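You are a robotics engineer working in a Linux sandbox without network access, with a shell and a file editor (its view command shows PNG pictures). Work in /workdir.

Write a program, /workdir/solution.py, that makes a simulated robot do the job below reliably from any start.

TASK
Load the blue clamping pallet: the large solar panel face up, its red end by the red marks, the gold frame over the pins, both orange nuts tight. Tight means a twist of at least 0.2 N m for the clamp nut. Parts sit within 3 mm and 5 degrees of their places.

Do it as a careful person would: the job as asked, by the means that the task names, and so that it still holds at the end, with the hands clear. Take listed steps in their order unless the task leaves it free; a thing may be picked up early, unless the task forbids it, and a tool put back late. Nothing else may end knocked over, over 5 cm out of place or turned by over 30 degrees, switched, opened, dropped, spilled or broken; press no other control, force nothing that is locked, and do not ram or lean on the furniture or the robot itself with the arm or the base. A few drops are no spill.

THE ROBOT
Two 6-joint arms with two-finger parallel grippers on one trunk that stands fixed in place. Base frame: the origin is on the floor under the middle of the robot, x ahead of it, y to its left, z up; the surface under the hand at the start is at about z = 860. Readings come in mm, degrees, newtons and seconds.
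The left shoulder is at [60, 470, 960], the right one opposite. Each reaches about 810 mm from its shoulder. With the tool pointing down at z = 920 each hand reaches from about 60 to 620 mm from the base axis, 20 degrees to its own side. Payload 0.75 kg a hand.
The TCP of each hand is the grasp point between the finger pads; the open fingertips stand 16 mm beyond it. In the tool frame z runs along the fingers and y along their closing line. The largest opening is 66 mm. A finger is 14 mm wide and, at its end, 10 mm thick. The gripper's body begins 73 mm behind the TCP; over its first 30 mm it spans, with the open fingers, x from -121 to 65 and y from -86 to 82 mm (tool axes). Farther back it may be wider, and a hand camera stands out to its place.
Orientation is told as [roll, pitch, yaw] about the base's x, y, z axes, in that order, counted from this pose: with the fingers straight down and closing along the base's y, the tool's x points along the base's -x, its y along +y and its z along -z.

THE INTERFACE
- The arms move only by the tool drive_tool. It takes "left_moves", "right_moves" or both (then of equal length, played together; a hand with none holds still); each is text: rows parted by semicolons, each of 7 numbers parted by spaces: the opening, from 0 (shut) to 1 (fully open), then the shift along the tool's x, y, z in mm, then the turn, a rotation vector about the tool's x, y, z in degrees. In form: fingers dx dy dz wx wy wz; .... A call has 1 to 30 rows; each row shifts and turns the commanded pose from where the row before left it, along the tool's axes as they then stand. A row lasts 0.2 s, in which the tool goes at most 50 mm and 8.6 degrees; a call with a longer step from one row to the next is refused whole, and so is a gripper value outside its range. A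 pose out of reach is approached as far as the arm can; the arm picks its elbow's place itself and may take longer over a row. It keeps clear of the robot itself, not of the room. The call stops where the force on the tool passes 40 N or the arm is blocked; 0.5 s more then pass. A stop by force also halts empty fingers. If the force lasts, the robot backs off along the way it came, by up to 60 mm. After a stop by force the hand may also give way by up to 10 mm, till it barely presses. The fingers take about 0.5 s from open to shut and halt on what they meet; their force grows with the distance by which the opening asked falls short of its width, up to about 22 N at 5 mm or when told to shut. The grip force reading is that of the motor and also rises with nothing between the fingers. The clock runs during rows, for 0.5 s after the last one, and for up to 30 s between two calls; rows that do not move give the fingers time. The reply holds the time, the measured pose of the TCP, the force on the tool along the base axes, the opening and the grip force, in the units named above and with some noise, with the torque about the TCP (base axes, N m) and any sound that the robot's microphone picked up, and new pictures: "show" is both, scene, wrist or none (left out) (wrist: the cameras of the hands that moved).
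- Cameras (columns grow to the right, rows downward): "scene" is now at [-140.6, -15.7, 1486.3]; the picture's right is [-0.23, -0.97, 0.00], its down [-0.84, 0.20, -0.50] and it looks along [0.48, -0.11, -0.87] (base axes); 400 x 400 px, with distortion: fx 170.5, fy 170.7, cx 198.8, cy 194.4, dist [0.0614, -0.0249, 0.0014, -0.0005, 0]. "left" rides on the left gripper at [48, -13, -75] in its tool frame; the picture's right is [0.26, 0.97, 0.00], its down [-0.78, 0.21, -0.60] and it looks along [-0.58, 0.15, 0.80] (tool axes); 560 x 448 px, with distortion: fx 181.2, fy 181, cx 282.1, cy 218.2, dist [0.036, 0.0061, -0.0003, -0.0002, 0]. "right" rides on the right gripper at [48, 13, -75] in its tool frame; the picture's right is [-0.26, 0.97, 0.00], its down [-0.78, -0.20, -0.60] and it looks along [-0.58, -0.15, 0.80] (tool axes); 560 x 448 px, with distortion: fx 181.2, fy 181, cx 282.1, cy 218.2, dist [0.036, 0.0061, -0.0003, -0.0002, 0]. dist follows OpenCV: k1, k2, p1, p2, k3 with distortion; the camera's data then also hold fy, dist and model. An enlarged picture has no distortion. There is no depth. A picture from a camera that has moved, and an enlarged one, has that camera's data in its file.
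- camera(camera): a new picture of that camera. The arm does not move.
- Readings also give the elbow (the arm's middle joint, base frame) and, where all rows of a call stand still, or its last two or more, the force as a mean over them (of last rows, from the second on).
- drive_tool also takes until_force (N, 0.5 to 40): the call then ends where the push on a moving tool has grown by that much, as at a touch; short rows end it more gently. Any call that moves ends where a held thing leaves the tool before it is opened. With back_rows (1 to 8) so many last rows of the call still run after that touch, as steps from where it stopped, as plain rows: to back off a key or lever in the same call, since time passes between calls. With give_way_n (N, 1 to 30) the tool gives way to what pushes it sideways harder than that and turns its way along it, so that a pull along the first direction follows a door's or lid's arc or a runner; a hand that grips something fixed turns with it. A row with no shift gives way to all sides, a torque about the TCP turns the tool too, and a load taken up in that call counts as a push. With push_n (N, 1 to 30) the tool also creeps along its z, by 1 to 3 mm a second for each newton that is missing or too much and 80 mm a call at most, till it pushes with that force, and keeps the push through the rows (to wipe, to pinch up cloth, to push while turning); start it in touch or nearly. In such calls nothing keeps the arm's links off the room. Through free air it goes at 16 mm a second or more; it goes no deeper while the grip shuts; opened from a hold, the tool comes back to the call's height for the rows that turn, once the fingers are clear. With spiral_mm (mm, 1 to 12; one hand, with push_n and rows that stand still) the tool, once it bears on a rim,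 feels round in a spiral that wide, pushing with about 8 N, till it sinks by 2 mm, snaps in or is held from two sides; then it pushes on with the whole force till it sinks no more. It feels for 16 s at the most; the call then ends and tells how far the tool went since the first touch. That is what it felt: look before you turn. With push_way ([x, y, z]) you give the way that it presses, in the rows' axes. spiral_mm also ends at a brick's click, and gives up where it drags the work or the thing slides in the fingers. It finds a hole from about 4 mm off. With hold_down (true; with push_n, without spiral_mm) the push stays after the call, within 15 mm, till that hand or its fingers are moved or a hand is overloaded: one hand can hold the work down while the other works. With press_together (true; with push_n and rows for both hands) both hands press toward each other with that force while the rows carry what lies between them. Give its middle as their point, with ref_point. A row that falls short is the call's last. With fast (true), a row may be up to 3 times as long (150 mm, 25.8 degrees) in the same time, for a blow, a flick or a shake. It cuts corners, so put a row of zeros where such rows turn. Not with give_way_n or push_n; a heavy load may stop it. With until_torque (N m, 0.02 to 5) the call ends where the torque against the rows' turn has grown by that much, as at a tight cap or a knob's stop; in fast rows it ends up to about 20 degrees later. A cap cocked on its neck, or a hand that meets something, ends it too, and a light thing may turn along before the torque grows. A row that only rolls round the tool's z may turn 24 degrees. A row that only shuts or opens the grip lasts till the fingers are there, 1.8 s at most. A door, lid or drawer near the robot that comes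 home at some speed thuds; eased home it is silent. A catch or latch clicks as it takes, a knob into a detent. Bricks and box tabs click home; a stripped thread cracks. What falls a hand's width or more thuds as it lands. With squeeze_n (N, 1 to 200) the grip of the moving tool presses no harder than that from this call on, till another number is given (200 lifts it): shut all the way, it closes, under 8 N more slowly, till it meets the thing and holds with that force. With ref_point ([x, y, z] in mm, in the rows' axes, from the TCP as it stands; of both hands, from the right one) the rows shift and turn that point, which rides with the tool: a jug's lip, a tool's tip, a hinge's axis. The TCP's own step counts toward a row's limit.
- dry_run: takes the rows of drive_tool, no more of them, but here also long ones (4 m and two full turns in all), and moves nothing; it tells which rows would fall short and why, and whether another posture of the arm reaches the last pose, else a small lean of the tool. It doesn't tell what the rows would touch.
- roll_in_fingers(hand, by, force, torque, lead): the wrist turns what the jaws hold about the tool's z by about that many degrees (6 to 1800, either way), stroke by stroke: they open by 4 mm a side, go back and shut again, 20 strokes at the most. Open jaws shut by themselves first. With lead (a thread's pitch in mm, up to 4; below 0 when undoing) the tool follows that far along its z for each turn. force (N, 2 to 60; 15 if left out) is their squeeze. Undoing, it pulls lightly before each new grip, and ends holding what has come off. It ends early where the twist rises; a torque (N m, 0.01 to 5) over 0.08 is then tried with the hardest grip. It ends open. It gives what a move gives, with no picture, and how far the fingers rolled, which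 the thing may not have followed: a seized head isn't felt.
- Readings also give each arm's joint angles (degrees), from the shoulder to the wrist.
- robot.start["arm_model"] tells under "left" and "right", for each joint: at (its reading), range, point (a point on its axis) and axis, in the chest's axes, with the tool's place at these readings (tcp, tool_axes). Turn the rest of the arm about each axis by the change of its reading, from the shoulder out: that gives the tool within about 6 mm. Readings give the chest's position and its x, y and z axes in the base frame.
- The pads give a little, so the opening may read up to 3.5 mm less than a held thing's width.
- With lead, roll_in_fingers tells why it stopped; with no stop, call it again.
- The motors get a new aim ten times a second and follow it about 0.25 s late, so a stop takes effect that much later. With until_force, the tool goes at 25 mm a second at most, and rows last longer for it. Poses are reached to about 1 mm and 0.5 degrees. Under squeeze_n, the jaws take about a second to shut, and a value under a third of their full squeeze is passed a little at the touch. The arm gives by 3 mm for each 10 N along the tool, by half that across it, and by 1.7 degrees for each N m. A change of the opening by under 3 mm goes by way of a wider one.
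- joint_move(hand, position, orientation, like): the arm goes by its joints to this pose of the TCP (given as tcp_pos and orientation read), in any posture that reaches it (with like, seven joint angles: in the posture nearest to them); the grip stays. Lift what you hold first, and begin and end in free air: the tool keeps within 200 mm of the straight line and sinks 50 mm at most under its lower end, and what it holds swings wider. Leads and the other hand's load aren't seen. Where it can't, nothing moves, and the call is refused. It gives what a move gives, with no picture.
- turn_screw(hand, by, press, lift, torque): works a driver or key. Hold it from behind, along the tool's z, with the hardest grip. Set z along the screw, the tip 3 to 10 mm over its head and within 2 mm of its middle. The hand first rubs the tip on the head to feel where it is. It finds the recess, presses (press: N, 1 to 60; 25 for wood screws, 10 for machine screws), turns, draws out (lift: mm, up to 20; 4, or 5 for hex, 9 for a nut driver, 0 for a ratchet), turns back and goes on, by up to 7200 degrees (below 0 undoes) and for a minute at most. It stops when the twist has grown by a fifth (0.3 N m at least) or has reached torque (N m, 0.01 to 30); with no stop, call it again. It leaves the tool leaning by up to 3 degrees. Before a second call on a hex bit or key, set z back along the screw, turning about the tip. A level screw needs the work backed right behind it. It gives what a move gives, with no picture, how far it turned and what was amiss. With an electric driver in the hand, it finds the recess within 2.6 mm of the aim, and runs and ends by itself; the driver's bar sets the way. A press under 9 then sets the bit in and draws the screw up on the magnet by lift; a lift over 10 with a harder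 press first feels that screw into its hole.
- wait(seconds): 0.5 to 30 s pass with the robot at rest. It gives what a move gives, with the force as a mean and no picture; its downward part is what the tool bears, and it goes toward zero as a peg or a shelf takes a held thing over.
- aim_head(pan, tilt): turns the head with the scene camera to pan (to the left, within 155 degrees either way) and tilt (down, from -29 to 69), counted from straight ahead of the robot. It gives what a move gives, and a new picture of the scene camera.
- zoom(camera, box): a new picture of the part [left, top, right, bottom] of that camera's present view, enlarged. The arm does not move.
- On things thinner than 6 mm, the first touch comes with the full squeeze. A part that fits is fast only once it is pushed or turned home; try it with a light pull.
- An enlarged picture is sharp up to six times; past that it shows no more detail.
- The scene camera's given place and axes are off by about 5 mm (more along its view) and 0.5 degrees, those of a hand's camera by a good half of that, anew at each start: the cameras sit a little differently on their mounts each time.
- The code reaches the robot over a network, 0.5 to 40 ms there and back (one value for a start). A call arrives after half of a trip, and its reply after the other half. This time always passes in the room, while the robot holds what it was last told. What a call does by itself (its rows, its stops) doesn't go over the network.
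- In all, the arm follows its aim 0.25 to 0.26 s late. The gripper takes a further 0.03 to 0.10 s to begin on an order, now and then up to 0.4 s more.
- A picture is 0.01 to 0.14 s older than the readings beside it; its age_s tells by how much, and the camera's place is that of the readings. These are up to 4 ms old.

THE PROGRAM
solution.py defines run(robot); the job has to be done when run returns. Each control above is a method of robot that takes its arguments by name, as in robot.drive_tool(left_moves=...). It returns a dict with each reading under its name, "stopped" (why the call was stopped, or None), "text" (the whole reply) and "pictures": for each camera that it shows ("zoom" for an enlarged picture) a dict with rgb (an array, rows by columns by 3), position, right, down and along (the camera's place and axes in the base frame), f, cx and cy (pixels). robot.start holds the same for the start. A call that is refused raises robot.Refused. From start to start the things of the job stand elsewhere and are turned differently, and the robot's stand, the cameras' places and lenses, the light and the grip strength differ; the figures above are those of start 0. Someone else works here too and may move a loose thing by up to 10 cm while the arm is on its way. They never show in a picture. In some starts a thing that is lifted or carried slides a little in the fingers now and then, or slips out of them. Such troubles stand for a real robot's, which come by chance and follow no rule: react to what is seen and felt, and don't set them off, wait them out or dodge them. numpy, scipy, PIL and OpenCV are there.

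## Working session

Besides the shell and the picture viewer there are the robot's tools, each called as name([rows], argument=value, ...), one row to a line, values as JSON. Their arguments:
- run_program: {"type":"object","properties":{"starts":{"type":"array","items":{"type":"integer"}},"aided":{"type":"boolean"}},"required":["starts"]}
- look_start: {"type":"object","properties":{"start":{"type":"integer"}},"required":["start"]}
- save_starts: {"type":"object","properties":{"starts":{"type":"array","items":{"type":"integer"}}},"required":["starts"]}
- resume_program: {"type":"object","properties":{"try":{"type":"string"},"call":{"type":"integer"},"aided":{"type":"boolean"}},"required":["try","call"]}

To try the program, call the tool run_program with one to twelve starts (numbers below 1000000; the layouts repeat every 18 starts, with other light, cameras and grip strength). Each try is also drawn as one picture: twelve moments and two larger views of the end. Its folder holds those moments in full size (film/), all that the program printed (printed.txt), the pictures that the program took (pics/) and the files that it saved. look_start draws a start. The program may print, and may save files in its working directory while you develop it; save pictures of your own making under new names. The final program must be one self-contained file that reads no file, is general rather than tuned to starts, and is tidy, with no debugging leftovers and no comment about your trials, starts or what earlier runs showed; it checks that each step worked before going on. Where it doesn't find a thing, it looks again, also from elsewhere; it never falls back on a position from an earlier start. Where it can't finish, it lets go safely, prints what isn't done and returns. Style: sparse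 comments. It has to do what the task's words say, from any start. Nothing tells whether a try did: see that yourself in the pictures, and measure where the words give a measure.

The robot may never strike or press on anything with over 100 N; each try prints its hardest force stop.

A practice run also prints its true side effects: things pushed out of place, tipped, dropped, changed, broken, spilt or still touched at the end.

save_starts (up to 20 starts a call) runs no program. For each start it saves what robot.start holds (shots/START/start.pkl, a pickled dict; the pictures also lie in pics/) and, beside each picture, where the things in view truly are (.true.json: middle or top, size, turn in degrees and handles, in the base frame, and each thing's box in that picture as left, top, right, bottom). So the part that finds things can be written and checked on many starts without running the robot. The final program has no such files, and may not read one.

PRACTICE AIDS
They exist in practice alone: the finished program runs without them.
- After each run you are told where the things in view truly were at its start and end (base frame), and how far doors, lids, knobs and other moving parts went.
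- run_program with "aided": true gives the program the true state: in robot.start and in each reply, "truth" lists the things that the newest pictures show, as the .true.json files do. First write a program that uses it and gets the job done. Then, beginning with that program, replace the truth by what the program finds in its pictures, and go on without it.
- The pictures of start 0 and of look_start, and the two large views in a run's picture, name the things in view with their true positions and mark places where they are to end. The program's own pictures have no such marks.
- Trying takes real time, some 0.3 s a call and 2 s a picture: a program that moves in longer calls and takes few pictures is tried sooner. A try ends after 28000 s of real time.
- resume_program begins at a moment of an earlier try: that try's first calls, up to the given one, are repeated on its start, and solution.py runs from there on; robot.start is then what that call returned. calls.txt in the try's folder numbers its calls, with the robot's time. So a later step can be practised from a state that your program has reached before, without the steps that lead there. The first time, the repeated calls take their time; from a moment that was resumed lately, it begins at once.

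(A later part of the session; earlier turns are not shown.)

```bash
cd /workdir && cat src/d_3_job.py
```

```text
# ---------------------------------------------------------------- the job

FIRM = (3, 3, 1, 0.5, 0.5, 2)
STROKE, NUT_GRIP = 160.0, 6.0
PITCH, LEAD_IN, NUT_CLEARANCE = 1.0, 1.25, 0.25
ENOUGH_TORQUE = (0.34, 0.33, 0.31, 0.3, 0.29, 0.28, 0.27, 0.26, 0.25, 0.24, 0.23, 0.22)


class Job:
    def __init__(self, robot):
        self.arms = {hand: Arm(robot, hand) for hand in SIDE}
        self.bench = Bench(robot)
        self.plan = Planner(self.bench)
        self.arm = self.home = None
        self.surveyed = self.inspected = False

    # -------- seeing

    def calibrate(self):
        for arm in self.arms.values():
            arm.park()
            found = [arm.find_camera()]
            for yaw in (-60, 20):
                if found[-1][0] < 0.85:
                    arm.move(upright(330, 330 * SIDE[arm.hand], 1010, yaw * SIDE[arm.hand]))
                    found.append(arm.find_camera())
            arm.mount = max(found, key=lambda f: f[0])[1]
            arm.park()

    def survey(self):
        """Find all that is not yet on the pallet: from the head, and failing that from the hands."""
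        bench = self.bench
        for arm in self.arms.values():
            arm.park()
        self.arm, self.inspected = None, False
        missing = bench.survey(bench.scene_views(0, 50), bench.parts)
        for arm in self.arms.values():
            arm.controls = bench.front + BENCH_DEPTH + 25
        for pan, tilt in ((-15, 56), (15, 44)):
            if missing:
                missing = bench.survey(bench.scene_views(pan, tilt), missing)
        if missing and bench.pallet not in missing:
            missing = self.hunt(missing)
        if missing:
            raise Trouble("the %s cannot be found" % missing[0].name)
        self.surveyed = True
        if bench.right is None:
            bench.right = min(part.footprint()[:, 1].min() for part in bench.loose()) - 22

    def hunt(self, missing):
        """Look over the bench with the hands' cameras, which catch other glare. Tells what is still missing."""
        x, last = self.bench.front + BENCH_DEPTH / 2 - 20, 0 if missing[0].T is None else missing[0].T[1, 3]
        for hand in sorted(SIDE, key=lambda hand: -last * SIDE[hand]):
            for y in sorted(SIDE[hand] * np.array([-60, 110, 280, 450]), key=lambda y: abs(y - last)):
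                if missing:
                    arm = self.use(hand)
                    self.face((x, y), height=160, back=100)
                    missing = self.bench.survey([arm.view(corners((x - 160, x + 160, y - 160, y + 160, TABLE, TABLE)))], missing)
        return missing

    def picture(self, *parts, margin=0.0):
        arm = self.arm
        if arm.held:
            self.bench.put(arm.held, arm.at @ arm.held_at)
        points = np.vstack([carry(part.T, part.shape.corners) for part in parts])
        return arm.view(np.vstack([points + (x, y, 0) for x in (-margin, margin) for y in (-margin, margin)]))

    def see(self, part, view=None, reach=0.0, doubt=None, anyhow=False):
        """Measure a part with the working hand's camera, searching within `reach` of where it was, and at any height and tilt if asked."""
        arm, bench = self.arm, self.bench
        view = view or self.picture(part, margin=0.6 * reach)
        if arm.held not in (None, part):
            view = view.without(arm.held.solids())
        guesses = [part.T]
        if reach:
            places = bench.seek(part, [view], around(part.T, reach), [part.T[2, 3]], yaw_of(part.T) + np.arange(-16, 17, 4))
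            guesses += [pose(T[:3, 3], turn((0, 0, yaw_of(T) - yaw_of(part.T))) @ part.T[:3, :3]) for T in places]
        if anyhow:
            places = bench.seek(part, [view], around(part.T, reach), TABLE + np.arange(0, 31, 10), yaw_of(part.T) + np.arange(-16, 17, 4))
            guesses += part.leaning(places)
        fit = bench.fit(part, [view], guesses, doubt)
        if fit is None:
            raise Trouble("the %s is not where it was" % part.name)
        lies_flat = part.dragged and not arm.held and not doubt and fit.share > 0.7 and part.T[2, 3] < TABLE + 5
        bench.put(part, arm.level(fit.T) if lies_flat else fit.T)
        if part is arm.held:
            arm.held_at = inv(arm.at) @ part.T

    def face(self, place, aside=0.0, height=110.0, back=70.0):
        """Bring the camera to where it shows all round a place."""
        way = place - shoulder(self.arm.hand)[:2]
        self.arm.opening = 1.0
        self.arm.hover(upright(*place, TABLE + height, np.degrees(np.arctan2(way[1], way[0]))) @ flat(back, aside, 0))

    def use(self, hand):
        """Make this arm the working one: the other goes aside, and this one takes its bearings on the pallet."""
        arm, pallet = self.arms[hand], self.bench.pallet
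        if self.arm is not arm:
            if self.arm:
                self.arm.park()
            self.arm, sightings = arm, []
            for aside in (-45, 45) if arm.doubt[5, 5] > 1 else (0,):
                self.face(pallet.T[:2, 3], aside)
                self.see(pallet, reach=45)
                self.see(pallet)
                sightings.append(arm.sighting(pallet.T))
            arm.correct(lambda offsets: (sightings[0](offsets) - sightings[-1](offsets))[:2, 3], (0.7, 0.7))
            self.bench.put(pallet, sightings[-1](arm.offsets))
            if self.home is None:
                self.home = place_of(pallet.T)
            note("USE", hand, arm.offsets, np.sqrt(np.diag(arm.doubt)), brief(pallet.T))  # dev
        return arm

    def inspect(self, part):
        """Measure how a part lies on others, such as the board: the room for the fingers depends on it."""
        board = self.bench.board
        self.use("right" if part.T[1, 3] < 40 else "left")
        self.face(part.T[:2, 3])
        try:
            self.see(part, reach=40, anyhow=True)
        except Trouble:
            self.face(part.T[:2, 3], 60 * SIDE[self.arm.hand])
            self.see(part, reach=40, anyhow=True)
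        self.see(part)
        if board.T is not None and np.linalg.norm(board.T[:2, 3] - part.T[:2, 3]) < 170:
            view = self.picture(board, margin=20).without(part.solids())
            guesses = self.bench.seek(board, [view], around(board.T, 35), [TABLE], yaw_of(board.T) + np.arange(-8, 9, 2))
            fit = self.bench.fit(board, [view], [board.T, *guesses])
            board.T = fit.T if fit else board.T
        self.inspected = True

    # -------- handling

    def approach(self, part, hand, k):
        """Bring the open fingers close over a part, set for its k-th grip."""
        arm, grip = self.use(hand), part.grips[k]
        note("TAKE", part.name, hand, k, untwist(grip @ pose((0, 0, TIP), DOWN)))  # dev
        arm.opening = part.opening / OPENING
        arm.hover(part.T @ grip)
        self.see(part, reach=35, anyhow=part.shape is PANEL_BACK)
        if overreach(hand, part.T @ grip) > FULL_STRETCH - EASY_STRETCH or self.plan.taking(part)[list(SIDE).index(hand), k] > BARRED + 200:
            raise Misfit("the %s needs another grip" % part.name)
        for above in (28, 14):
            if arm.lower(part.T @ grip, above):
                raise Trouble("the fingers met something over the %s" % part.name)
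            self.see(part)

    def take(self, part, hand, k):
        """Close the fingers on a part. A grip that fails costs more from then on."""
        part.costs[k] += 5
        self.approach(part, hand, k)
        arm, grip = self.arm, part.grips[k]
        thin = part is self.bench.panel
        arm.lower(part.T @ grip, -4 if thin else 0, 8 if thin else 3)
        note("  down", arm.lack(part.T @ grip), arm.force)  # dev
        if -arm.lack(part.T @ grip)[2] > part.slack + 1.5:
            raise Trouble("the fingers did not get down beside the %s" % part.name)
        for _ in range(4):
            if arm.lack(part.T @ grip)[2] > (4 if thin else 1.5):
                arm.nudge(raised(part.T @ grip, -2 * thin))
        arm.bear(3 if thin else 0)
        arm.fingers(0)
        note("  shut", arm.width, arm.force, arm.lack(part.T @ grip))  # dev
        self.check_grip(part)
        arm.held, arm.held_at = part, inv(arm.at) @ part.T
        part.costs[k] -= 5
        part.slides = 0

    def check_grip(self, part):
        if not self.arm.holds(part):
            raise Trouble("the %s is not held" % part.name)

    def lift(self):
        arm = self.arm
        with contextlib.suppress(Trouble):
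            self.see(arm.held, reach=8)
        arm.rise()
        self.check_grip(arm.held)
        self.see(arm.held)
        note("  held", untwist(inv(arm.held_at) @ pose((0, 0, TIP), DOWN)))  # dev

    def release(self):
        arm, part = self.arm, self.arm.held
        arm.bear(3)
        self.bench.put(part, arm.at @ arm.held_at)
        arm.held = None
        arm.fingers(part.opening)
        arm.rise()

    def lay_down(self):
        """Lay the held part on a free place of the table, from where it can be loaded."""
        arm, grip = self.arm, inv(self.arm.held_at)
        target = arm.above(flats(self.plan.best_place(arm.held, arm.hand, grip)) @ grip, TABLE)
        note("LAY", brief(target @ arm.held_at))  # dev
        arm.hover(target)
        arm.lower(target, -3, 8)
        self.release()

    def shift(self, part, hand, k, goal):
        """Bring a part to another place on the table; heavy ones slide there."""
        note("SHIFT", part.name, hand, k, place_of(part.T), goal)  # dev
        planned, dragged = yaw_of(part.T), part.dragged and part.T[2, 3] < TABLE + 5
        self.take(part, hand, k)
        arm = self.arm
        if dragged:
            start = place_of(part.T)
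            start[2] = planned + wrap(start[2] - planned)
            stops = flats(np.linspace(start, goal, 9)) @ inv(flats(start)) @ arm.at
            arm.move(*stops[1:], step=8)
            arm.nudge(stops[-1])
            self.check_grip(part)
            self.release()
        else:
            self.lift()
            self.lay_down()
        self.see(part, reach=20, anyhow=not dragged)

    def point_at(self, part, hand, lean):
        """Take a close look at a part, and shut the fingers over it. Tells their pose on its middle."""
        arm = self.use(hand)
        arm.opening = 1.0
        arm.hover(touch_pose(carry(part.T, (0, 0, part.middle)), hand, lean))
        self.see(part, reach=20)
        arm.fingers(0)
        return touch_pose(carry(part.T, (0, 0, part.middle)), hand, lean)

    def push(self, part, hand, lean, way, spot):
        """Push a part along with the shut fingertips behind it; that puts no load on what it lies on."""
        note("PUSH", part.name, hand, lean, brief(part.T), way, spot)  # dev
        planned = part.T[:3, 3]
        self.point_at(part, hand, lean)
        arm, start = self.arm, touch_pose(spot + part.T[:3, 3] - planned, hand, lean)
        arm.hover(start)
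        if arm.lower(start):
            raise Trouble("the fingers met something behind the %s" % part.name)
        for t in np.linspace(0, 1, int(np.linalg.norm(way) / 5) + 2):
            arm.nudge(shifted(start, way * t))
            note("   slide", arm.at[:3, 3], arm.force)  # dev
        arm.rise()

    def slide(self, part, hand, lean, way):
        """Draw a part out onto the bare table: under the shut fingertips, or with them in its window."""
        note("SLIDE", part.name, hand, lean, brief(part.T), way)  # dev
        middle, arm = self.point_at(part, hand, lean), self.arm
        if not arm.lower(middle, -5, 10):
            raise Trouble("the %s was not felt" % part.name)
        if not part.middle:
            way = way + 12 * unit(way)
        start, steps = raised(arm.at, 0 if part.middle else 2), int(np.linalg.norm(way) / 4) + 1
        arm.trim = np.zeros(6)
        for k in range(1, steps + 1):
            z = min(start[2, 3], arm.at[2, 3]) if part.middle else start[2, 3]
            q = arm.joints_at(shifted(start, way * k / steps + (0, 0, z - start[2, 3])))
            arm.go([raised(arm.aim_for(q, q - arm.joints), -5 if part.middle else 0)])
            note("   slide", arm.at[:3, 3], arm.force)  # dev
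        arm.rise()

    def align(self, seat, reach=0.0):
        """Measure the held part and the pallet in one picture. Tells the tool's goal and how far the part is off its seat."""
        arm, pallet = self.arm, self.bench.pallet
        self.check_grip(arm.held)
        view = self.picture(pallet, arm.held, margin=0.5 * reach)
        self.see(arm.held, self.picture(arm.held) if arm.held in self.bench.nuts else view)
        self.see(pallet, view, reach, (15, 15, 2, 1, 1, 8) if reach else FIRM)
        off = untwist(inv(pallet.T @ seat) @ arm.held.T)
        note("  off", off, arm.force)  # dev
        return pallet.T @ seat @ inv(arm.held_at), off

    def insert(self, seat, entry, play, depth):
        """Lower the held part into its seat. It enters `entry` above it and must come within `depth` of it.
        Where it lands beside the seat, the next try is aimed that much the other way."""
        arm, lead = self.arm, np.zeros(3)
        arm.hover(self.bench.pallet.T @ seat @ inv(arm.held_at))
        target, off = self.align(seat, 25)
        if overreach(arm.hand, target) > FULL_STRETCH - EASY_STRETCH:
            raise Trouble("the pallet is out of reach")
        for above in (entry + 13, entry + 5):
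            arm.lower(target, above)
            target, off = self.align(seat)
        for _ in range(7):
            arm.lower(shifted(target, lead), -4, entry + 8)
            target, off = self.align(seat)
            if off[2] < depth and np.abs(off[:2]).max() < play:
                return
            lead[:2] = np.clip(lead[:2] + 0.8 * arm.lack(target)[:2], -3, 3)
            arm.move(raised(arm.at, max(7, entry + 5 - off[2])), step=5)
            target, off = self.align(seat)
        raise Trouble("the %s does not go into its place" % arm.held.name)

    def off_seat(self, part, seat):
        """How far a part that was let go on the pallet is off its seat."""
        pallet = self.bench.pallet
        view = self.picture(pallet)
        self.see(part, self.picture(part) if part in self.bench.nuts else view)
        self.see(pallet, view.without(part.solids()), doubt=FIRM)
        off = untwist(inv(pallet.T @ seat) @ part.T)
        note("  SEATED", part.name, off)  # dev
        return off

    def turn_over(self, panel):
        """Let a panel that lay face down hang from the fingers just past upright, so that it tips onto its back."""
        arm = self.arm
        tools, costs = self.plan.tipping(panel)
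        target = tools[costs[list(SIDE).index(arm.hand)].argmin()]
        over = upright(*target[:3, 3], sum(heading(arm.hand, target)))
        note("TIP", brief(target @ inv(TIPPING)), costs.min(1), brief(target @ arm.held_at))  # dev
        arm.move(raised(arm.at, target[2, 3] - arm.at[2, 3]), over, target, step=15)
        self.check_grip(panel)
        note("  tipping", arm.lack(target), arm.joints, arm.force, *[t for t in truth(LAST[0], "large solar panel")])  # dev
        arm.held, panel.T, self.surveyed = None, target @ inv(TIPPING), False
        arm.fingers(OPENING)
        arm.move(over)

    def place_panel(self, panel):
        """Lay the panel into its nest; where the fingers would meet the pallet first, it drops the last bit."""
        pallet, seat = self.bench.pallet, panel.seats[0]
        tips = corners((-7, 7, -36, 36, TIP, TIP))
        tips = np.vstack([tips, tips * (1, 0.76, 1)])
        stands = excess(pallet.depth(carry(pallet.T @ seat @ inv(self.arm.held_at), tips)).max(), 0)
        note("  stands", stands)  # dev
        self.insert(raised(seat, stands), 2, 1.3, 1.5)
        self.release()
        off = self.off_seat(panel, seat)
        if np.abs(off[:3]).max() < 1.6 and np.abs(off[3:5]).max() < 1.3 and abs(off[5]) < 3:
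            panel.seat, panel.done, pallet.shape = seat, True, pallet_with_panel(*off[:2])

    def place_frame(self, frame):
        seat = frame.seats[0]
        self.insert(seat, 15, 2.5, 3)
        self.release()
        if np.abs(self.off_seat(frame, seat)).max() < 2.5:
            frame.seat, frame.done, self.bench.pallet.shape = seat, True, PALLET_WITH_FRAME

    def place_nut(self, nut):
        """Set the held nut on a stud, the camera looking along the pallet and the wrist free to turn on."""
        arm, seat = self.arm, self.bench.open_seats(nut)[0]
        twisted = heading(arm.hand, self.bench.pallet.T @ seat @ pose(R=DOWN))[1]
        arm.held_at = pose(arm.held_at[:3, 3], DOWN)
        self.insert(seat @ flat(0, 0, 0, (twisted + 25) % 180 - 25 - twisted), 0, 1.8, 1.5)
        nut.seat = raised(seat, -LEAD_IN)
        self.screw(nut)

    # -------- the nuts

    def nut_gap(self, nut):
        """The height of a nut on its stud over the frame. The pallet may have swung round with it."""
        pallet = self.bench.pallet
        self.see(nut, reach=8)
        lies, stud = nut.T, carry(pallet.T, nut.seat[:3, 3])
        turns = [flat(*lies[:2, 3], stud[2], by) @ pose(-stud) @ pallet.T for by in (0, -7, -14, -21, -28)]
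        fit = self.bench.fit(pallet, [self.picture(pallet, margin=20)], turns, (5, 5, 2, 0.5, 0.5, 4), 0.75)
        if fit is None:
            raise Trouble("the pallet is not where it was")
        self.bench.put(pallet, fit.T)
        nut.T = lies
        x, y, z = carry(inv(pallet.T), lies[:3, 3])
        note("  nut at", x, y, z, brief(pallet.T), *tr(self.arm))  # dev
        if np.hypot(x - nut.seat[0, 3], y) > 4:
            raise Trouble("the nut is not on its stud")
        return z - FRAME_TOP

    def wind_back(self, nut, wrist):
        """Open the fingers and turn them back, well over the frame."""
        arm = self.arm
        arm.bear()
        arm.fingers(nut.opening)
        arm.move(arm.above(arm.at, self.bench.pallet.T[2, 3] + FRAME_TOP + 10))
        arm.roll(wrist - arm.joints[5])

    def regrip(self, nut, height):
        """Close the open fingers on a nut again, with their tips at this height."""
        arm = self.arm
        target = upright(*nut.T[:2, 3], height + TIP, sum(heading(arm.hand, arm.at)))
        arm.settle(target, (1, 1, 1.5))
        arm.fingers(0)
        note("  regrip", arm.lack(target))  # dev
        self.check_grip(nut)

    def screw(self, nut):
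        """Run the gripped nut down its stud by counted turns. It stops just short of the frame, which thus stays level,
        and the loose pallet does not turn with it."""
        arm, gap, snug = self.arm, nut.seat[2, 3] - FRAME_TOP, False
        arm.held = None
        for stroke in range(14):
            arm.bear(8 if gap > 4.5 else 5)
            while gap > NUT_CLEARANCE + 0.02 and arm.joints[5] < STROKE - 5 and not snug:
                by = min(STROKE - arm.joints[5], 360 * (gap - NUT_CLEARANCE) / PITCH, 360 if gap > 2.5 else 40)
                gap -= PITCH * by / 360
                nut.seat = flat(nut.seat[0, 3], 0, FRAME_TOP + gap)
                arm.roll(by)
                snug = gap < 2.5 and arm.torque > 0.19
                note("   run", gap, arm.torque) if gap < 2.5 else 0  # dev
            self.wind_back(nut, -STROKE)
            gap = max(gap, self.nut_gap(nut) - 1.6)
            if gap < NUT_CLEARANCE + 0.1 or snug and gap < 2.5:
                nut.down = True
                arm.rise()
                return
            self.regrip(nut, self.bench.pallet.T[2, 3] + FRAME_TOP + NUT_GRIP + 0.5 * gap)
            if stroke >= 4 and gap > 3.2:
                arm.held, arm.held_at, nut.seat = nut, inv(arm.at) @ nut.T, None
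                raise Trouble("the nut does not take the thread")
        raise Trouble("the nut does not run down")

    def brace(self, nut, hand):
        """Keep the pallet from turning with the other hand, its fingers round the other nut. Tells that arm."""
        pallet, other = self.bench.pallet, next(name for name in SIDE if name != hand)
        twin = next(each for each in self.bench.nuts if each is not nut)
        self.use(hand)
        stands = pallet.T
        arm = self.use(other)
        grip = inv(twin.seat) @ braces(nut)[self.plan.bracing(nut, pallet.T)[list(SIDE).index(other)].argmin()]
        arm.opening = 1.0
        arm.hover(raised(twin.T @ grip, 45))
        for above in (40, 20):
            arm.lower(twin.T @ grip, above)
            guesses = [twin.T @ flat(x, y, 0) for x, y in ((0, 0), (-4, 0), (4, 0), (0, -4), (0, 4))]
            fit = self.bench.fit(twin, [self.picture(twin, margin=8)], guesses, (4, 4, 3, 0.2, 0.2, 0.2))
            twin.T = fit.T if fit and fit.share > 0.7 else twin.T
        arm.lower(twin.T @ grip, 0, 3)
        arm.settle(twin.T @ grip, 2)
        note("  BRACE", other, arm.lack(twin.T @ grip), arm.force)  # dev
        self.straddle(arm, twin)
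        self.arm = self.arms[hand]
        self.bench.put(pallet, stands)
        return arm

    def straddle(self, arm, nut):
        """Feel that a nut is between the fingers, then give it a little play, so that the arms do not strain against each other."""
        arm.fingers(0)
        note("  straddle", arm.width)  # dev
        if not arm.holds(nut):
            raise Trouble("the pallet is not held")
        arm.fingers(arm.width + 5)

    def twist(self, nut, last, widths):
        """Turn the gripped nut by steps till the wrist is at `last`, or the nut stalls and the fingers ride up from its
        flats onto its corners. The torque counts only while the fingertips are clear of the frame."""
        arm, torques, narrowest = self.arm, [0.0], np.inf
        arm.bear(4)
        while arm.joints[5] < last - 5 and len(torques) < 50 and np.mean(torques[-3:]) < 0.38:
            arm.roll(min(last - arm.joints[5], 6 if max(nut.torque, *torques) > 0.15 else 20))
            note("   twist", "%.0f T %.2f w %.1f h %.1f" % (arm.joints[5], arm.torque - np.median(arm.idle_torques), arm.width, arm.at[2, 3] - TIP - nut.T[2, 3]), *tr(arm))  # dev
            if arm.at[2, 3] - TIP < nut.T[2, 3] + 2.5:
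                return
            torques.append(arm.torque - np.median(arm.idle_torques))
            widths.append(arm.width)
            nut.torque = max(nut.torque, np.mean(torques[-2:]))
            narrowest = min(narrowest, arm.width)
            if narrowest < min(widths) + 0.35 and arm.width > narrowest + 0.19:
                nut.stalls += nut.torque > 0.15
                return
            if torques[-1] > 0.15:
                last = min(last, arm.joints[5] + 70)

    def tighten(self, nut, hand, k):
        """Twist a nut tight while the other hand steadies the pallet, keeping the gripper's long side away from that hand."""
        holder = self.brace(nut, hand)
        self.approach(nut, hand, k)
        arm, widths, anchor = self.arm, [], nut.T[:2, 3]
        toward = yaw_of(self.bench.pallet.T) + (180 if nut.seat[0, 3] > 0 else 0)
        facing = wrap(arm.joints[5] + sum(heading(hand, arm.at)) - toward)
        first, last = np.clip((facing - 300, facing - 60) if facing > 0 else (facing + 60, facing + 300), -STROKE, STROKE)
        for stroke in range(20):
            self.wind_back(nut, first - 10)
            if stroke:
                self.straddle(holder, nut)
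            for _ in range(2):
                arm.roll(5)
                arm.idle_torques.append(arm.torque)
            self.see(nut, reach=6)
            self.regrip(nut, nut.T[2, 3] + NUT_GRIP)
            for _ in range(3):
                if np.linalg.norm(anchor - arm.at[:2, 3]) > 3:
                    arm.nudge(shifted(arm.at, np.r_[anchor - arm.at[:2, 3], 0]))
            nut.T = shifted(nut.T, np.r_[arm.at[:2, 3] - nut.T[:2, 3], 0])
            self.twist(nut, last, widths)
            note("TIGHT", nut.torque, nut.stalls, np.median(arm.idle_torques), arm.at[:2, 3] - anchor)  # dev
            if nut.torque > ENOUGH_TORQUE[min(nut.stalls, len(ENOUGH_TORQUE) - 1)]:
                nut.done = True
                self.hands_off()
                return
        raise Trouble("the nut does not come tight")

    # -------- the order of the work

    def pending(self):
        """The parts that are still to be loaded, in their order."""
        bench = self.bench
        if all(nut.down for nut in bench.nuts):
            nuts = sorted(bench.nuts, key=lambda nut: self.plan.loading(nut).min())
        else:
            nuts = sorted(bench.nuts, key=lambda nut: (nut.down, nut.seat is None, np.linalg.norm(nut.T[:2, 3] - bench.pallet.T[:2, 3])))
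        return [part for part in (bench.panel, bench.frame, *nuts) if not part.done]

    def load(self, part, hand, k):
        """The part's next step, with this hand and grip."""
        if part.down:
            self.tighten(part, hand, k)
            return
        self.take(part, hand, k)
        if part.seat is not None:
            self.screw(part)
        else:
            self.lift()
            {PANEL: self.place_panel, PANEL_BACK: self.turn_over, FRAME: self.place_frame, NUT: self.place_nut}[part.shape](part)

    def prepare(self, part, later):
        """Move the pallet or the part, so that one grip reaches both the part and its seat."""
        move = self.plan.next_move(part, later)
        if move:
            self.shift(*move)
        elif part.seat is None:
            self.free(part)
        else:
            raise Trouble("the pallet cannot be brought within reach")

    def free(self, part):
        """Bring a part that no grip fits to where one does."""
        self.surveyed = False
        part.slides += 1
        if part.slides > 9:
            raise Stuck("the %s cannot be freed" % part.name)
        push = self.plan.best_push(part)
        if push:
            self.push(part, *push)
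            return
        cost, *slide = self.plan.best_slide(part)
        room_move = self.plan.best_room(part) if cost > 300 else None
        if room_move:
            self.shift(self.bench.pallet, *room_move)
        elif slide:
            self.slide(part, *slide)
        else:
            raise Trouble("the %s cannot be brought to the pallet" % part.name)

    def bring_home(self):
        """Slide the pallet back toward where it stood. Tells whether it is as near as it can be brought."""
        def away(poses):
            turned = wrap(np.degrees(np.arctan2(poses[..., 1, 0], poses[..., 0, 0])) - self.home[2])
            return np.hypot(np.linalg.norm(poses[..., :2, 3] - self.home[:2], axis=-1), 1.5 * turned)

        pallet = self.bench.pallet
        if away(pallet.T) < 32:
            return True
        best, hand, k, goal = self.plan.best_move(pallet, lambda poses: 5 * away(poses))
        if hand is None or away(flats(goal)) > away(pallet.T) - 10:
            return True
        self.shift(pallet, hand, k, goal)
        return False

    def advance(self):
        """Do the next piece of the job. Tells whether any was left."""
        bench = self.bench
        if not self.surveyed:
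            self.survey()
        parts = self.pending()
        if not parts:
            return not self.bring_home()
        part = parts[0]
        if part.seat is None and not self.inspected:
            self.inspect(part)
        cost = self.plan.loading(part)
        if cost.min() < BARRED:
            hand, k = np.unravel_index(cost.argmin(), cost.shape)
            self.load(part, list(SIDE)[hand], part.seating[k])
        else:
            self.prepare(part, parts[1:])
        return True

    def hands_off(self):
        """Open the fingers and take the hands aside, the working one first."""
        for arm in sorted(self.arms.values(), key=lambda arm: arm is not self.arm):
            arm.held = None
            if not arm.parked:
                for step in (arm.bear, lambda: arm.fingers(max(arm.width + 9, 38)), arm.rise, arm.park):
                    with contextlib.suppress(Trouble, arm.robot.Refused):
                        step()
        self.arm = None

    def let_go(self):
        """After a trouble: lay down what the hand carries, and take the hands away."""
        arm = self.arm
        with contextlib.suppress(Trouble):
            if arm and arm.held and arm.held.seat is None and (arm.at @ arm.held_at)[2, 3] > TABLE + 5:
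                self.bench.put(arm.held, arm.at @ arm.held_at)
                self.check_grip(arm.held)
                self.lay_down()
        self.hands_off()


def run(robot):
    job = Job(robot)
    bench, troubles = job.bench, []
    job.calibrate()
    for _ in range(70):
        try:
            if len(troubles) > 24 or not job.advance():
                break
        except (Trouble, robot.Refused, ValueError, cv2.error) as trouble:
            note("TROUBLE", trouble if isinstance(trouble, Trouble) else "CRASH " + __import__("traceback").format_exc())  # dev
            troubles.append(trouble)
            job.surveyed &= isinstance(trouble, Misfit)
            job.let_go()
            if isinstance(trouble, Stuck):
                break
    job.hands_off()
    left = [part.name for part in (bench.panel, bench.frame, *bench.nuts) if not part.done]
    if left:
        print("Not done: %s. Last trouble: %s." % (", ".join(left), troubles[-1] if troubles else "too many moves"))
    else:
        print("The pallet is loaded and both nuts are tight.")
```

```bash
cd /workdir && cat src/d_1_scene.py src/d_2_plan.py
```

```text
# ---------------------------------------------------------------- the things on the bench

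BENCH_DEPTH = 275.0


def grip_pose(width, tip, station, flip, lean, roll):
    """A tool pose in a part's own frame; `tip` is the height of the higher finger's lowest corner."""
    R = turn((roll, 0, 0)) @ turn((0, 0, flip)) @ turn((0, -lean, 0)) @ DOWN
    height = tip + np.abs(np.sin(np.radians([lean, roll]))) @ (7, -width / 2)
    return pose((station, 0, height), R) @ pose((0, 0, -TIP))


class Part:
    """A loose thing. `T` is where it lies; `seat` is its place on the pallet, once it is there.

    A grip is `width` wide and puts the fingertips at the height `tip`, or at most `slack` higher. Grips farther from
    the middle, more leaning or more rolled than `seating` allows serve only to move the thing about, or to turn it over.
    A nut is `down` when it has been run down its stud, and `done` when it has borne enough `torque`."""

    def __init__(self, name, shape, doubt, width=0, opening=OPENING, tip=0, slack=3, stations=(0,), flips=(0, 180), leans=(0,),
                 rolls=(0,), seating=(0, 0, 0), seats=(), dragged=False, extra=()):
        self.name, self.shape, self.doubt, self.seats, self.dragged = name, shape, doubt, seats, dragged
        self.width, self.opening, self.tip, self.slack = width, opening, tip, slack
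        self.T = self.seat = None
        self.down = self.done = False
        self.torque, self.stalls, self.slides = 0.0, 0, 0
        self.boxes = np.array([*shape.boxes, *extra])
        self.half = np.abs(shape.corners[:, :2]).max(0)
        self.middle = max((box[5] for box in self.boxes if box[0] < 0 < box[1] and box[2] < 0 < box[3]), default=0)
        options = np.array(list(itertools.product(stations, flips, leans, rolls)), float)
        self.grips = np.array([grip_pose(width, tip, *option) for option in options])
        station, _, lean, roll = np.abs(options.T)
        self.costs = 25 * (station / self.half[0]) ** 2 + lean / 3 + (lean / 10) ** 2 + (roll / 4) ** 2
        self.placing = np.flatnonzero((station <= seating[0]) & (lean <= seating[1]) & (roll <= seating[2]))
        self.turning = np.flatnonzero((options[:, 0] * self.grips[:, 0, 2] < -8) & (lean > 30))

    @property
    def seating(self):
        """The grips that serve for the part's next step."""
        return self.turning if self.shape is PANEL_BACK else self.placing

    def leaning(self, places):
        """These level poses, and the same as they would be with one side resting on something."""
        tilts = [(0, 0, 0)] if self.shape is NUT else [(0, 0, 0), (20, 0, 0), (-20, 0, 0), (0, 12, 0), (0, -12, 0)]
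        return [T @ pose(R=turn(tilt)) for T in places for tilt in tilts]

    def solids(self):
        return [carry(self.T, points) for points in self.shape.solids]

    def footprint(self):
        x, y = (np.linspace(-h, h, int(h / 5) + 2) for h in self.half)
        return carry(self.T, [(i, j, 0) for i in x for j in y])[:, :2]

    def depth(self, points):
        """How far points lie under this part's upper surface."""
        local = carry(inv(self.T), points)[..., None, :]
        over = ((local[..., :2] > self.boxes[:, [0, 2]] - 1) & (local[..., :2] < self.boxes[:, [1, 3]] + 1)).all(-1)
        return np.where(over, self.boxes[:, 5] - local[..., 2], -99).max(-1)


def room(half, poses, points):
    """The gap between a rectangle at each of these poses and the nearest of the points."""
    gaps = []
    for some in np.array_split(poses, len(poses) // 500 + 1):
        local = (points - some[:, None, :2, 3]) @ some[:, :2, :2]
        gaps.append((np.abs(local) - half).max(-1).min(-1))
    return np.concatenate(gaps)


def front_edge(views):
    """The x of the bench's front edge: a step in brightness, with a slot every 40 mm behind it."""
    xs = np.arange(190.0, 720)
    ground = np.stack(np.meshgrid(xs, np.arange(-150.0, 400, 4), [TABLE], indexing="ij"), -1)[:, :, 0]
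    rows = [view.sample(view.rgb.min(2) / np.percentile(view.rgb, 80), view.project(ground), np.nan) for view in views]
    light = np.nan_to_num(np.ma.median(np.ma.masked_invalid(np.hstack(rows)), 1).filled(0))
    slot = np.minimum(np.roll(light, 8), np.roll(light, -8)) - light
    scores = [slot[k + 20:k + 221:40].sum() + 2 * (light[k + 2:k + 14].mean() - light[k - 12:k - 1].mean()) for k in range(12, 300)]
    return xs[12 + np.argmax(scores)]


class Bench:
    """What lies where, as last seen."""

    def __init__(self, robot):
        self.robot = robot
        self.pallet = Part("pallet", PALLET, (15, 15, 15, 6, 6, 8), 58.3, tip=12, stations=(-35, 35), leans=(0, 10, 20, 30, 36), dragged=True)
        self.panel = Part("panel", PANEL, (15, 15, 15, 12, 12, 8), 50, 59, slack=1, stations=(-27, -16, -8, 0, 8, 16, 27),
                          leans=(-10, 0, 10, 20, 30, 35), rolls=(-13, -7, 0, 7, 13), seating=(27, 30, 13), seats=[flat(0, 0, PAD_TOP)])
        self.frame = Part("frame", FRAME, (15, 15, 15, 10, 6, 8), 56, tip=1.5, stations=(-55, 0, 55), leans=(-10, 0, 10, 20, 30, 36),
                          rolls=(-20, -10, 0, 10, 20), seating=(0, 20, 0), seats=[flat(0, 0, PAD_TOP + 3)], dragged=True)
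        self.nuts = [Part("nut", NUT, (15, 15, 4, 0.2, 0.2, 0.2), 25, 38, tip=5, flips=range(0, 360, 30), leans=(0, 15, 30),
                          seats=[flat(x, 0, STUD_TOP) for x in (STUD_X, -STUD_X)]) for _ in range(2)]
        self.board = Part("board", BOARD, (15, 15, 2, 1, 1, 8), extra=RIBS)
        self.parts = [self.pallet, self.frame, self.panel, *self.nuts, self.board]
        self.front = self.right = None

    def loose(self, *but):
        return [p for p in self.parts if p.T is not None and p.seat is None and p not in but]

    def open_seats(self, part):
        if part.seat is not None:
            return [part.seat]
        taken = [nut.seat[0, 3] for nut in self.nuts if nut.seat is not None]
        return [seat for seat in part.seats if seat[0, 3] not in taken]

    def put(self, part, T):
        part.T = T
        for rider in self.parts:
            if rider.seat is not None and part is self.pallet:
                rider.T = T @ rider.seat

    def fit(self, part, views, guesses, doubt=None, enough=1.1):
        """The best fit from these guesses, or None where the part does not show there. The first is also tried at close range."""
        def merit(fit):
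            sunk = carry(fit.T, part.shape.corners)[:, 2].min() < TABLE - 8
            return fit.count * fit.share ** 2 * (0.5 if sunk else 1)

        if part is self.pallet and not self.frame.done:
            views = [view.without_colour(GOLD) for view in views]
        fits = [Fit(views, part.shape, T, doubt or part.doubt, (6, 4, 3, 3)) for T in guesses[:1]]
        for T in guesses:
            if not any(f.share > enough and f.count > 100 for f in fits):
                fits.append(Fit(views, part.shape, T, doubt or part.doubt))
        fit = max(fits, key=merit, default=None)
        if fit: note("  fit", part.name, len(VIEWS) - 1, fit.count, fit.share, brief(fit.T), fit.spread)  # dev
        if fit and VIEWS and views[0].pic is VIEWS[-1]["pic"]: VIEWS[-1]["fits"].append((shape_name(part.shape), fit.T, views[0].hidden))  # dev
        if fit is None or fit.count < 30 or fit.share < 0.45:
            return None
        turned = fit.T @ flat(0, 0, 0, 180)
        if part.shape in END_MARKS and END_MARKS[part.shape](views, turned) > END_MARKS[part.shape](views, fit.T) + 1:
            note("  FLIP", part.name)  # dev
            fit.T = turned
        return fit

    def seek(self, part, views, area, levels, yaws=range(0, 360, 5), count=1):
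        yaws = [np.median(yaws)] if part in self.nuts else yaws
        places = [place for level in levels for place in search(views, part.shape, area, level, yaws, count)]
        note("  seek", part.name, [(round(float(s), 2), brief(T)[:4]) for s, T in places])  # dev
        return [T for score, T in places if score > max(0.06, 0.6 * max(score for score, _ in places))]

    def scene_views(self, pan, tilt):
        whole = self.robot.aim_head(pan=pan, tilt=tilt)["pictures"]["scene"]
        near, far = (240, 620) if self.front is None else (self.front, self.front + BENCH_DEPTH + 80)
        views = []
        for y in (-280, 20, 320):
            uv = project(whole, carry(inv(camera_pose(whole)), corners((near, far, y - 170, y + 170, TABLE, TABLE))))
            pic = self.robot.zoom(camera="scene", box=box_round(whole, uv, 6))["pictures"]["zoom"]
            views.append(View(pic, camera_pose(pic)))
        return views

    def survey(self, views, sought):
        """Find these parts, unless they are on the pallet. Tells which are still missing; the board can be done without."""
        if self.front is None:
            self.front = front_edge(views)
            note("front", self.front)  # dev
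        found = [part for part in self.parts if part not in (*sought, self.board)]
        for part in sought:
            if part in self.nuts and part.seat is not None and not part.down and self.pallet in found:
                fit = self.fit(part, views, [part.T], (5, 5, 2, 0.2, 0.2, 0.2))
                if fit is None or np.linalg.norm(fit.T[:3, 3] - part.T[:3, 3]) > 7:
                    part.seat = None
            if part.seat is not None or self.find(part, views, found):
                found.append(part)
        return [part for part in sought if part not in (*found, self.board)]

    def sightings(self, part, views, found):
        """Fits of a part: on the front of the bench, then all round its last place, then on top of the pallet."""
        area = (self.front - 10, self.front + BENCH_DEPTH, -420, 580)
        others = [p for p in self.parts if p is not self.pallet and (p in self.nuts and p.seat is not None or p in found and p.seat is None)]
        clear = [view.without([solid for other in others for solid in other.solids()]) for view in views]
        free = [view.without(self.pallet.solids()) for view in clear] if self.pallet in found else clear
        doubt = (15, 15, 15, 12, 12, 8) if part is self.panel else (15, 15, 1, 0.5, 0.5, 8)
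        for part.shape in (PANEL, PANEL_BACK) if part is self.panel else (part.shape,):
            yield self.fit(part, free, self.seek(part, free, area, [TABLE], count=3), doubt)
            if part.T is not None:
                yield self.fit(part, free, self.seek(part, free, around(part.T, 115), [TABLE], count=2), doubt)
            if self.pallet in found and part is not self.board:
                places = self.seek(part, clear, around(self.pallet.T, 110), [TABLE + 15, TABLE + 30], count=2)
                yield self.fit(part, clear, part.leaning(places))

    def plausible(self, part, views, fit):
        """The pallet's ends look much like the panel's face, and the ink pad further behind much like its back."""
        if part.shape is PANEL:
            return red_marks(PANEL, views, fit.T) > 1
        return part.shape is not PANEL_BACK or fit.T[0, 3] < self.front + BENCH_DEPTH + 10

    def find(self, part, views, found):
        fit = next((fit for fit in self.sightings(part, views, found) if fit and self.plausible(part, views, fit)), None)
        if fit:
            self.put(part, fit.T)
            if part in self.nuts and self.frame.done:
                x, y, z = carry(inv(self.pallet.T), fit.T[:3, 3])
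                for seat in self.open_seats(part):
                    if np.hypot(x - seat[0, 3], y) < 7 and z > FRAME_TOP - 6:
                        part.seat = flat(seat[0, 3], 0, FRAME_TOP)
        return fit is not None


def around(T, reach):
    return T[0, 3] - reach, T[0, 3] + reach, T[1, 3] - reach, T[1, 3] + reach


def key_hole(views, T):
    """How much the spot where the frame's key hole should be differs from the gold beside it."""
    spots = np.array([(x, y, 0) for x in (-1, 0, 1) for y in (-1, 0, 1)]) + (*KEY, 8)
    pairs = [(view.colour_at(carry(T, spots)), view.colour_at(carry(T, spots - (0, 12, 0)))) for view in views]
    return max((np.linalg.norm(hole.mean(0) - gold.mean(0)) / 25 for hole, gold in pairs if len(hole) and len(gold)), default=np.nan)


def red_marks(shape, views, T):
    """How red the spots are where a shape's red marks should be."""
    spots = [(x, y, box[5]) for box in shape.boxes[shape.boxes[:, 6] == RED]
             for x in np.linspace(*box[:2], 5)[1:-1] for y in np.linspace(*box[2:4], 12)[1:-1]]
    r, g, b = np.log(np.vstack([view.colour_at(carry(T, spots)) for view in views]) + 12).T
    return excess(np.median(r - g - excess(g, b)), 0) / 0.12 if len(r) > 5 else 0


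END_MARKS = {FRAME: key_hole, PANEL: functools.partial(red_marks, PANEL), PALLET: functools.partial(red_marks, PALLET)}


# ---------------------------------------------------------------- choosing grips and moves

BARRED = 1000.0
SPARE = 12.0
BRACES = np.array([flat(0, 0, 0, flip) @ grip_pose(0, 4, 4, 0, 52, 0) for flip in (0, -20, 20, -36, 36)])
TIPPING = flat(-28, 0, 112) @ grip_pose(0, 0, 0, 0, -68, 0)
BODY = np.array([(x, y * side, -73.0) for x, y in ((-121, 30), (-38, 86), (32, 86), (65, 28)) for side in (1, -1)])


def bar(over):
    return np.where(over > 0, BARRED + 10 * over, 0)


class Planner:
    """Costs come as arrays over (..., hand, grip); BARRED or more means that it cannot be done."""

    def __init__(self, bench):
        self.bench = bench

    def strain(self, tools, spare=0.0):
        """The cost of tool poses, by the arm's reach and by the room under the gripper's body."""
        body = carry_all(tools, BODY)
        floor = TABLE + np.interp(body[..., 0] - self.bench.front, (270, 280, 310, 320), (38, 66, 66, 88))
        overs = [np.maximum(overreach(hand, tools) + spare, 2 * (floor - body[..., 2]).max(-1)) for hand in SIDE]
        return np.stack([bar(over) + 0.2 * excess(over, -25) for over in overs], -2)

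    def hindrance(self, part, tools, spare=0.0):
        """How much higher than these poses the open fingers must stay, for the table and the things round a part."""
        across = np.linspace(part.width / 2 + 2, part.opening / 2 + 10 + spare, 6)
        tips = carry_all(tools, np.array([(x, y, TIP) for x in (-7, 0, 7) for y in (*across, *-across)]))
        others = [p for p in self.bench.parts if p.T is not None and p is not part and (p.seat is None or part is not self.bench.pallet)]
        return np.max([TABLE - tips[..., 2]] + [p.depth(tips) for p in others], (0, 2))

    def taking(self, part):
        """The cost of gripping a part where it lies."""
        lowest = carry(part.T, part.shape.corners)[:, 2].min() - TABLE
        tools = raised(part.T, -lowest if lowest < 2.5 else 0) @ part.grips
        rise = self.hindrance(part, tools)
        return self.strain(tools) + bar(rise - part.slack) + 4 * np.clip(rise, -2, 3) + 8 + 60 * np.abs(tools[:, 2, 1]) + part.costs

    def bracing(self, nut, poses, spare=0.0):
        """The cost of steadying the pallet against a nut's twist; the hand must come from its own side."""
        tools = poses[..., None, :, :] @ braces(nut)
        across = np.stack([-SIDE[hand] * tools[..., 1, 2] for hand in SIDE], -2)
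        return self.strain(tools, spare) + bar(100 * (0.5 - across)) - 20 * (across - 0.8) + (0, 5, 5, 14, 14)

    def tipping(self, panel):
        """Tool poses that hold a panel just past upright over a free place, and their cost."""
        goals, cost = self.free_places(panel, margin=22)
        tools = flats(goals) @ TIPPING
        return tools, self.strain(tools) + cost + 0.5 * excess(self.bench.front + 110, goals[:, 0])

    def seating(self, part, pallet, grips):
        """The cost of holding a part in its seat, with the pallet where it is or at supposed poses."""
        poses, spare = (self.bench.pallet.T, 0) if pallet is None else (pallet, SPARE)
        if part.down:
            tools = (poses @ part.seat)[..., None, :, :] @ part.grips[grips]
            facing = np.sign(part.seat[0, 3]) * part.grips[grips, 0, 0]
            return self.strain(tools, spare) + bar(facing - 0.1) + self.bracing(part, poses, spare).min(-1, keepdims=True)[..., ::-1, :]
        if part.shape is PANEL_BACK:
            return self.tipping(part)[1].min(-1, keepdims=True, initial=BARRED) + np.zeros(poses.shape[:-2] + (1, 1))
        if part in self.bench.nuts:
            tools = [(poses @ seat)[..., None, :, :] @ part.grips[part.seating] for seat in self.bench.open_seats(part)]
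            return sum(self.strain(each, spare).min(-1, keepdims=True) for each in tools)
        return self.strain((poses @ part.seats[0])[..., None, :, :] @ part.grips[grips], spare)

    def loading(self, part, pallet=None, lies=None):
        """The cost of bringing a part to its seat with one of its seating grips; `lies` are supposed poses of it."""
        if lies is not None:
            grips = part.seating[np.abs(part.grips[part.seating, 2, 1]) < 0.01]
            return self.strain(lies[:, None] @ part.grips[grips], SPARE) + part.costs[grips] + self.seating(part, None, grips)
        if part.seat is not None and pallet is not None:
            return self.seating(part, pallet, part.seating)
        take = self.taking(part)[:, part.seating]
        few = np.arange(len(part.seating)) if pallet is None else np.unique(take.argsort()[:, :30])
        return take[:, few] + self.seating(part, pallet, part.seating[few])

    def gap(self, part, places, *ignored):
        """The free room round a part at these places."""
        bench, poses = self.bench, flats(places.reshape(-1, 3))
        middle = np.abs(poses[:, 0, 3] - bench.front - BENCH_DEPTH / 2)
        along, across = (np.abs(poses[:, :2, :2]) @ part.half).T
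        gap = np.minimum(BENCH_DEPTH / 2 + 8 - middle - along, poses[:, 1, 3] - across - bench.right)
        for other in bench.loose(part, *ignored):
            near = np.linalg.norm(poses[:, :2, 3] - other.T[:2, 3], axis=1) < np.hypot(*part.half) + np.hypot(*other.half) + 40
            if near.any():
                gap[near] = np.minimum(gap[near], room(part.half, poses[near], other.footprint()))
        return gap.reshape(places.shape[:-1])

    def free_places(self, part, dragged=False, turning=True, margin=18):
        """Places that the part can be brought to, each with a cost for its distance and its lack of room."""
        start, front = place_of(part.T), self.bench.front
        turns = [0] if part in self.bench.nuts or not turning else range(-105, 106, 15) if dragged else range(-180, 180, 20)
        xs, ys = np.arange(front + 25, front + BENCH_DEPTH, 10), np.arange(self.bench.right + 25, 400, 10)
        goals = np.array(list(itertools.product(xs, ys, start[2] + np.array(turns))))
        goals = goals[self.gap(part, goals) > margin]
        if dragged:
            under = [other for other in self.bench.loose(part) if room(part.half, part.T[None], other.footprint())[0] < -4]
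            least = min(margin if turning else margin / 4, self.gap(part, start, *under) - 2)
            for t in np.arange(1, 10) / 10:
                goals = goals[self.gap(part, start + (goals - start) * t, *under) > least]
        gap = self.gap(part, goals)
        return goals, 0.03 * np.linalg.norm(goals - start, axis=1) + 0.3 * excess(40, gap) + 3 * excess(21, gap)

    def best_move(self, part, outlook):
        """The move of a part after which `outlook` of its pose is lowest: (cost, hand, grip, place)."""
        dragged = part.dragged and part.T[2, 3] < TABLE + 5
        goals, cost = self.free_places(part, dragged, margin=14 if dragged else 18)
        taking = self.taking(part)
        tried = np.unique(taking.argsort()[:, :20])
        tools = flats(goals)[:, None] @ part.grips[tried]
        grips = taking[:, tried] + self.strain(tools, SPARE / 2)
        for k, hand in enumerate(SIDE):
            spin = sum(heading(hand, tools)) - sum(heading(hand, part.T @ part.grips[tried]))
            grips[:, k] += BARRED * (dragged & (np.abs(spin - goals[:, 2:] + yaw_of(part.T)) > 90))
        able = grips.min((1, 2), initial=np.inf) < BARRED
        if not able.any():
            return np.inf, None, None, None
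        goals, grips = goals[able], grips[able]
        total = grips + (cost[able] + outlook(flats(goals)))[:, None, None]
        goal, hand, grip = np.unravel_index(np.where(grips < BARRED, total, np.inf).argmin(), total.shape)
        return total[goal, hand, grip], list(SIDE)[hand], tried[grip], goals[goal]

    def next_move(self, part, later):
        """What to move so that a part can be loaded: (thing, hand, grip, place), or None where no grip helps."""
        pallet = self.bench.pallet

        def ahead(poses=None):
            return 0.02 * sum(cheapest(self.loading(other, poses)) for other in later)

        def part_move():
            return (*self.best_move(part, lambda poses: cheapest(self.loading(part, lies=poses)) + ahead()), part)

        def making_room(poses):
            totals, stands = np.full(len(poses), np.inf), pallet.T
            useful = np.flatnonzero(cheapest(self.seating(part, poses, part.seating)) < BARRED)
            for k in useful[::len(useful) // 25 + 1]:
                pallet.T = poses[k]
                totals[k] = part_move()[0]
            pallet.T = stands
            return totals

        moves = [(*self.best_move(pallet, lambda poses: cheapest(self.loading(part, poses)) + ahead(poses)), pallet)]
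        if part.seat is None:
            moves.append(part_move())
            if cheapest_of(moves)[0] >= BARRED:
                moves.append((*self.best_move(pallet, making_room), pallet))
        cost, hand, grip, place, thing = cheapest_of(moves)
        note("PLAN", part.name, np.array([m[0] for m in moves]))  # dev
        nearer = cost < self.loading(part).min() + ahead() and (part.seat is not None or self.taking(part).min() < BARRED)
        return (thing, hand, grip, place) if cost < BARRED or nearer else None

    def best_place(self, part, hand, grip):
        """Where to lay down a part that this hand holds by this grip."""
        goals, cost = self.free_places(part)
        if not len(goals):
            raise Trouble("there is no room for the %s" % part.name)
        strain = self.strain(flats(goals)[:, None] @ grip, SPARE / 2)[:, list(SIDE).index(hand), 0]
        return goals[(cost + strain + 9 * strain * (strain >= BARRED) + cheapest(self.loading(part, lies=flats(goals)))).argmin()]

    def snag(self, part, ways):
        """The cost of drawing a part off what it rests on in these directions: where it hooks, it drags that along."""
        headings = np.radians(np.arange(0, 360, 10))
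        steps = np.c_[np.cos(headings), np.sin(headings), 0 * headings][:, None] * np.arange(8, 65, 8)[:, None]
        edges = carry(part.T, part.shape.points[::3]) + steps[..., None, :]
        depth = np.max([other.depth(edges) for other in self.bench.parts if other.T is not None and other is not part], (0, 2, 3))
        return 25 * np.clip(depth - 3, 0, 12)[np.rint(np.degrees(np.arctan2(ways[:, 1], ways[:, 0])) / 10).astype(int)]

    def strokes(self, spot, ways, cost):
        """The ways of moving the shut fingertips on from a spot that a hand can manage: (cost, hand, the tool's lean, way)."""
        options = []
        for (k, hand), lean in itertools.product(enumerate(SIDE), (0, 15, 25, 33)):
            tools = np.tile(touch_pose(spot, hand, lean), (len(ways) + 1, 1, 1))
            tools[1:, :3, 3] += ways
            strain = self.strain(tools, SPARE / 2)[k]
            options += [(total, hand, lean, way) for total, way in zip(cost + strain[0] + strain[1:] + lean / 2, ways)
                        if total < BARRED and np.linalg.norm(way) > 10]
        return options

    def best_slide(self, part):
        """How to draw a part that no grip fits to the nearest place where one does: (cost, hand, the tool's lean, way)."""
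        options, level = [(np.inf,)], part.grips[part.grips[:, 2, 2] < -0.999]
        for margin in (18, 12, 4):
            if cheapest_of(options)[0] > 200:
                goals, cost = self.free_places(part, dragged=True, turning=False, margin=margin)
                ways = np.c_[goals[:, :2] - part.T[:2, 3], np.zeros(len(goals))]
                cost = 5 * cost + cheapest(self.strain(flats(goals)[:, None] @ part.grips, 2 * SPARE) + part.costs) + self.snag(part, ways)
                cost += bar(np.array([self.hindrance(part, T @ level, 2).min() for T in flats(goals)]) - part.slack)
                options += self.strokes(carry(part.T, (0, 0, part.middle)), ways, cost)
        note("  slides", cheapest_of(options)[0])  # dev
        return cheapest_of(options)

    def best_room(self, part):
        """A move of the pallet away from a part that is hemmed in: (hand, grip, place), or None."""
        def cramped(poses):
            return 4 * excess(100, room(pallet.half, poses, part.footprint()))

        pallet = self.bench.pallet
        _, hand, grip, place = self.best_move(pallet, cramped)
        return (hand, grip, place) if hand and cramped(flats(place[None])) < cramped(pallet.T[None]) - 80 else None

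    def best_push(self, part):
        """How to push a part that lies between the board's ribs out along them: (hand, the tool's lean, way, spot), or None."""
        board, options = self.bench.board, []
        x, y, _ = (np.inf,) * 3 if board.T is None else carry(inv(board.T), part.T[:3, 3])
        if abs(x) < 68 and abs(y) < 25:
            behind = np.abs(board.T[:3, 0] @ part.T[:3, :2]) @ part.half + 16
            out = np.arange(65, 111, 5)
            for end in (-1, 1):
                ways = np.outer(end * out - x + end * 6, board.T[:3, 0] * (1, 1, 0))
                gap = self.gap(part, place_of(part.T) + ways, board)
                spot = carry(board.T, (x - end * behind, np.clip(y, -5, 5), 0))
                spot[2] = max(TABLE + 8, part.T[2, 3] - 1.5)
                cost = 3 * excess(20, gap) + 0.1 * np.linalg.norm(ways, axis=1) + 0.5 * (110 - out)
                options += [(*option, spot) for option in self.strokes(spot, ways, cost)]
        return cheapest_of(options)[1:] if options else None


def braces(nut):
    """Tool poses on the pallet that straddle the other nut and lean well away from this one."""
    return flat(-nut.seat[0, 3], 0, FRAME_TOP, 0 if nut.seat[0, 3] > 0 else 180) @ BRACES


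def touch_pose(spot, hand, lean):
    """The shut fingertips on a spot, pointing away from the shoulder."""
    x, y, _ = spot - shoulder(hand)
    return flat(*spot, np.degrees(np.arctan2(y, x))) @ grip_pose(0, 0, 0, 0, lean, 0)


def cheapest(cost):
    return cost.min((-2, -1))


def cheapest_of(options):
    return min(options, key=lambda option: option[0])
```

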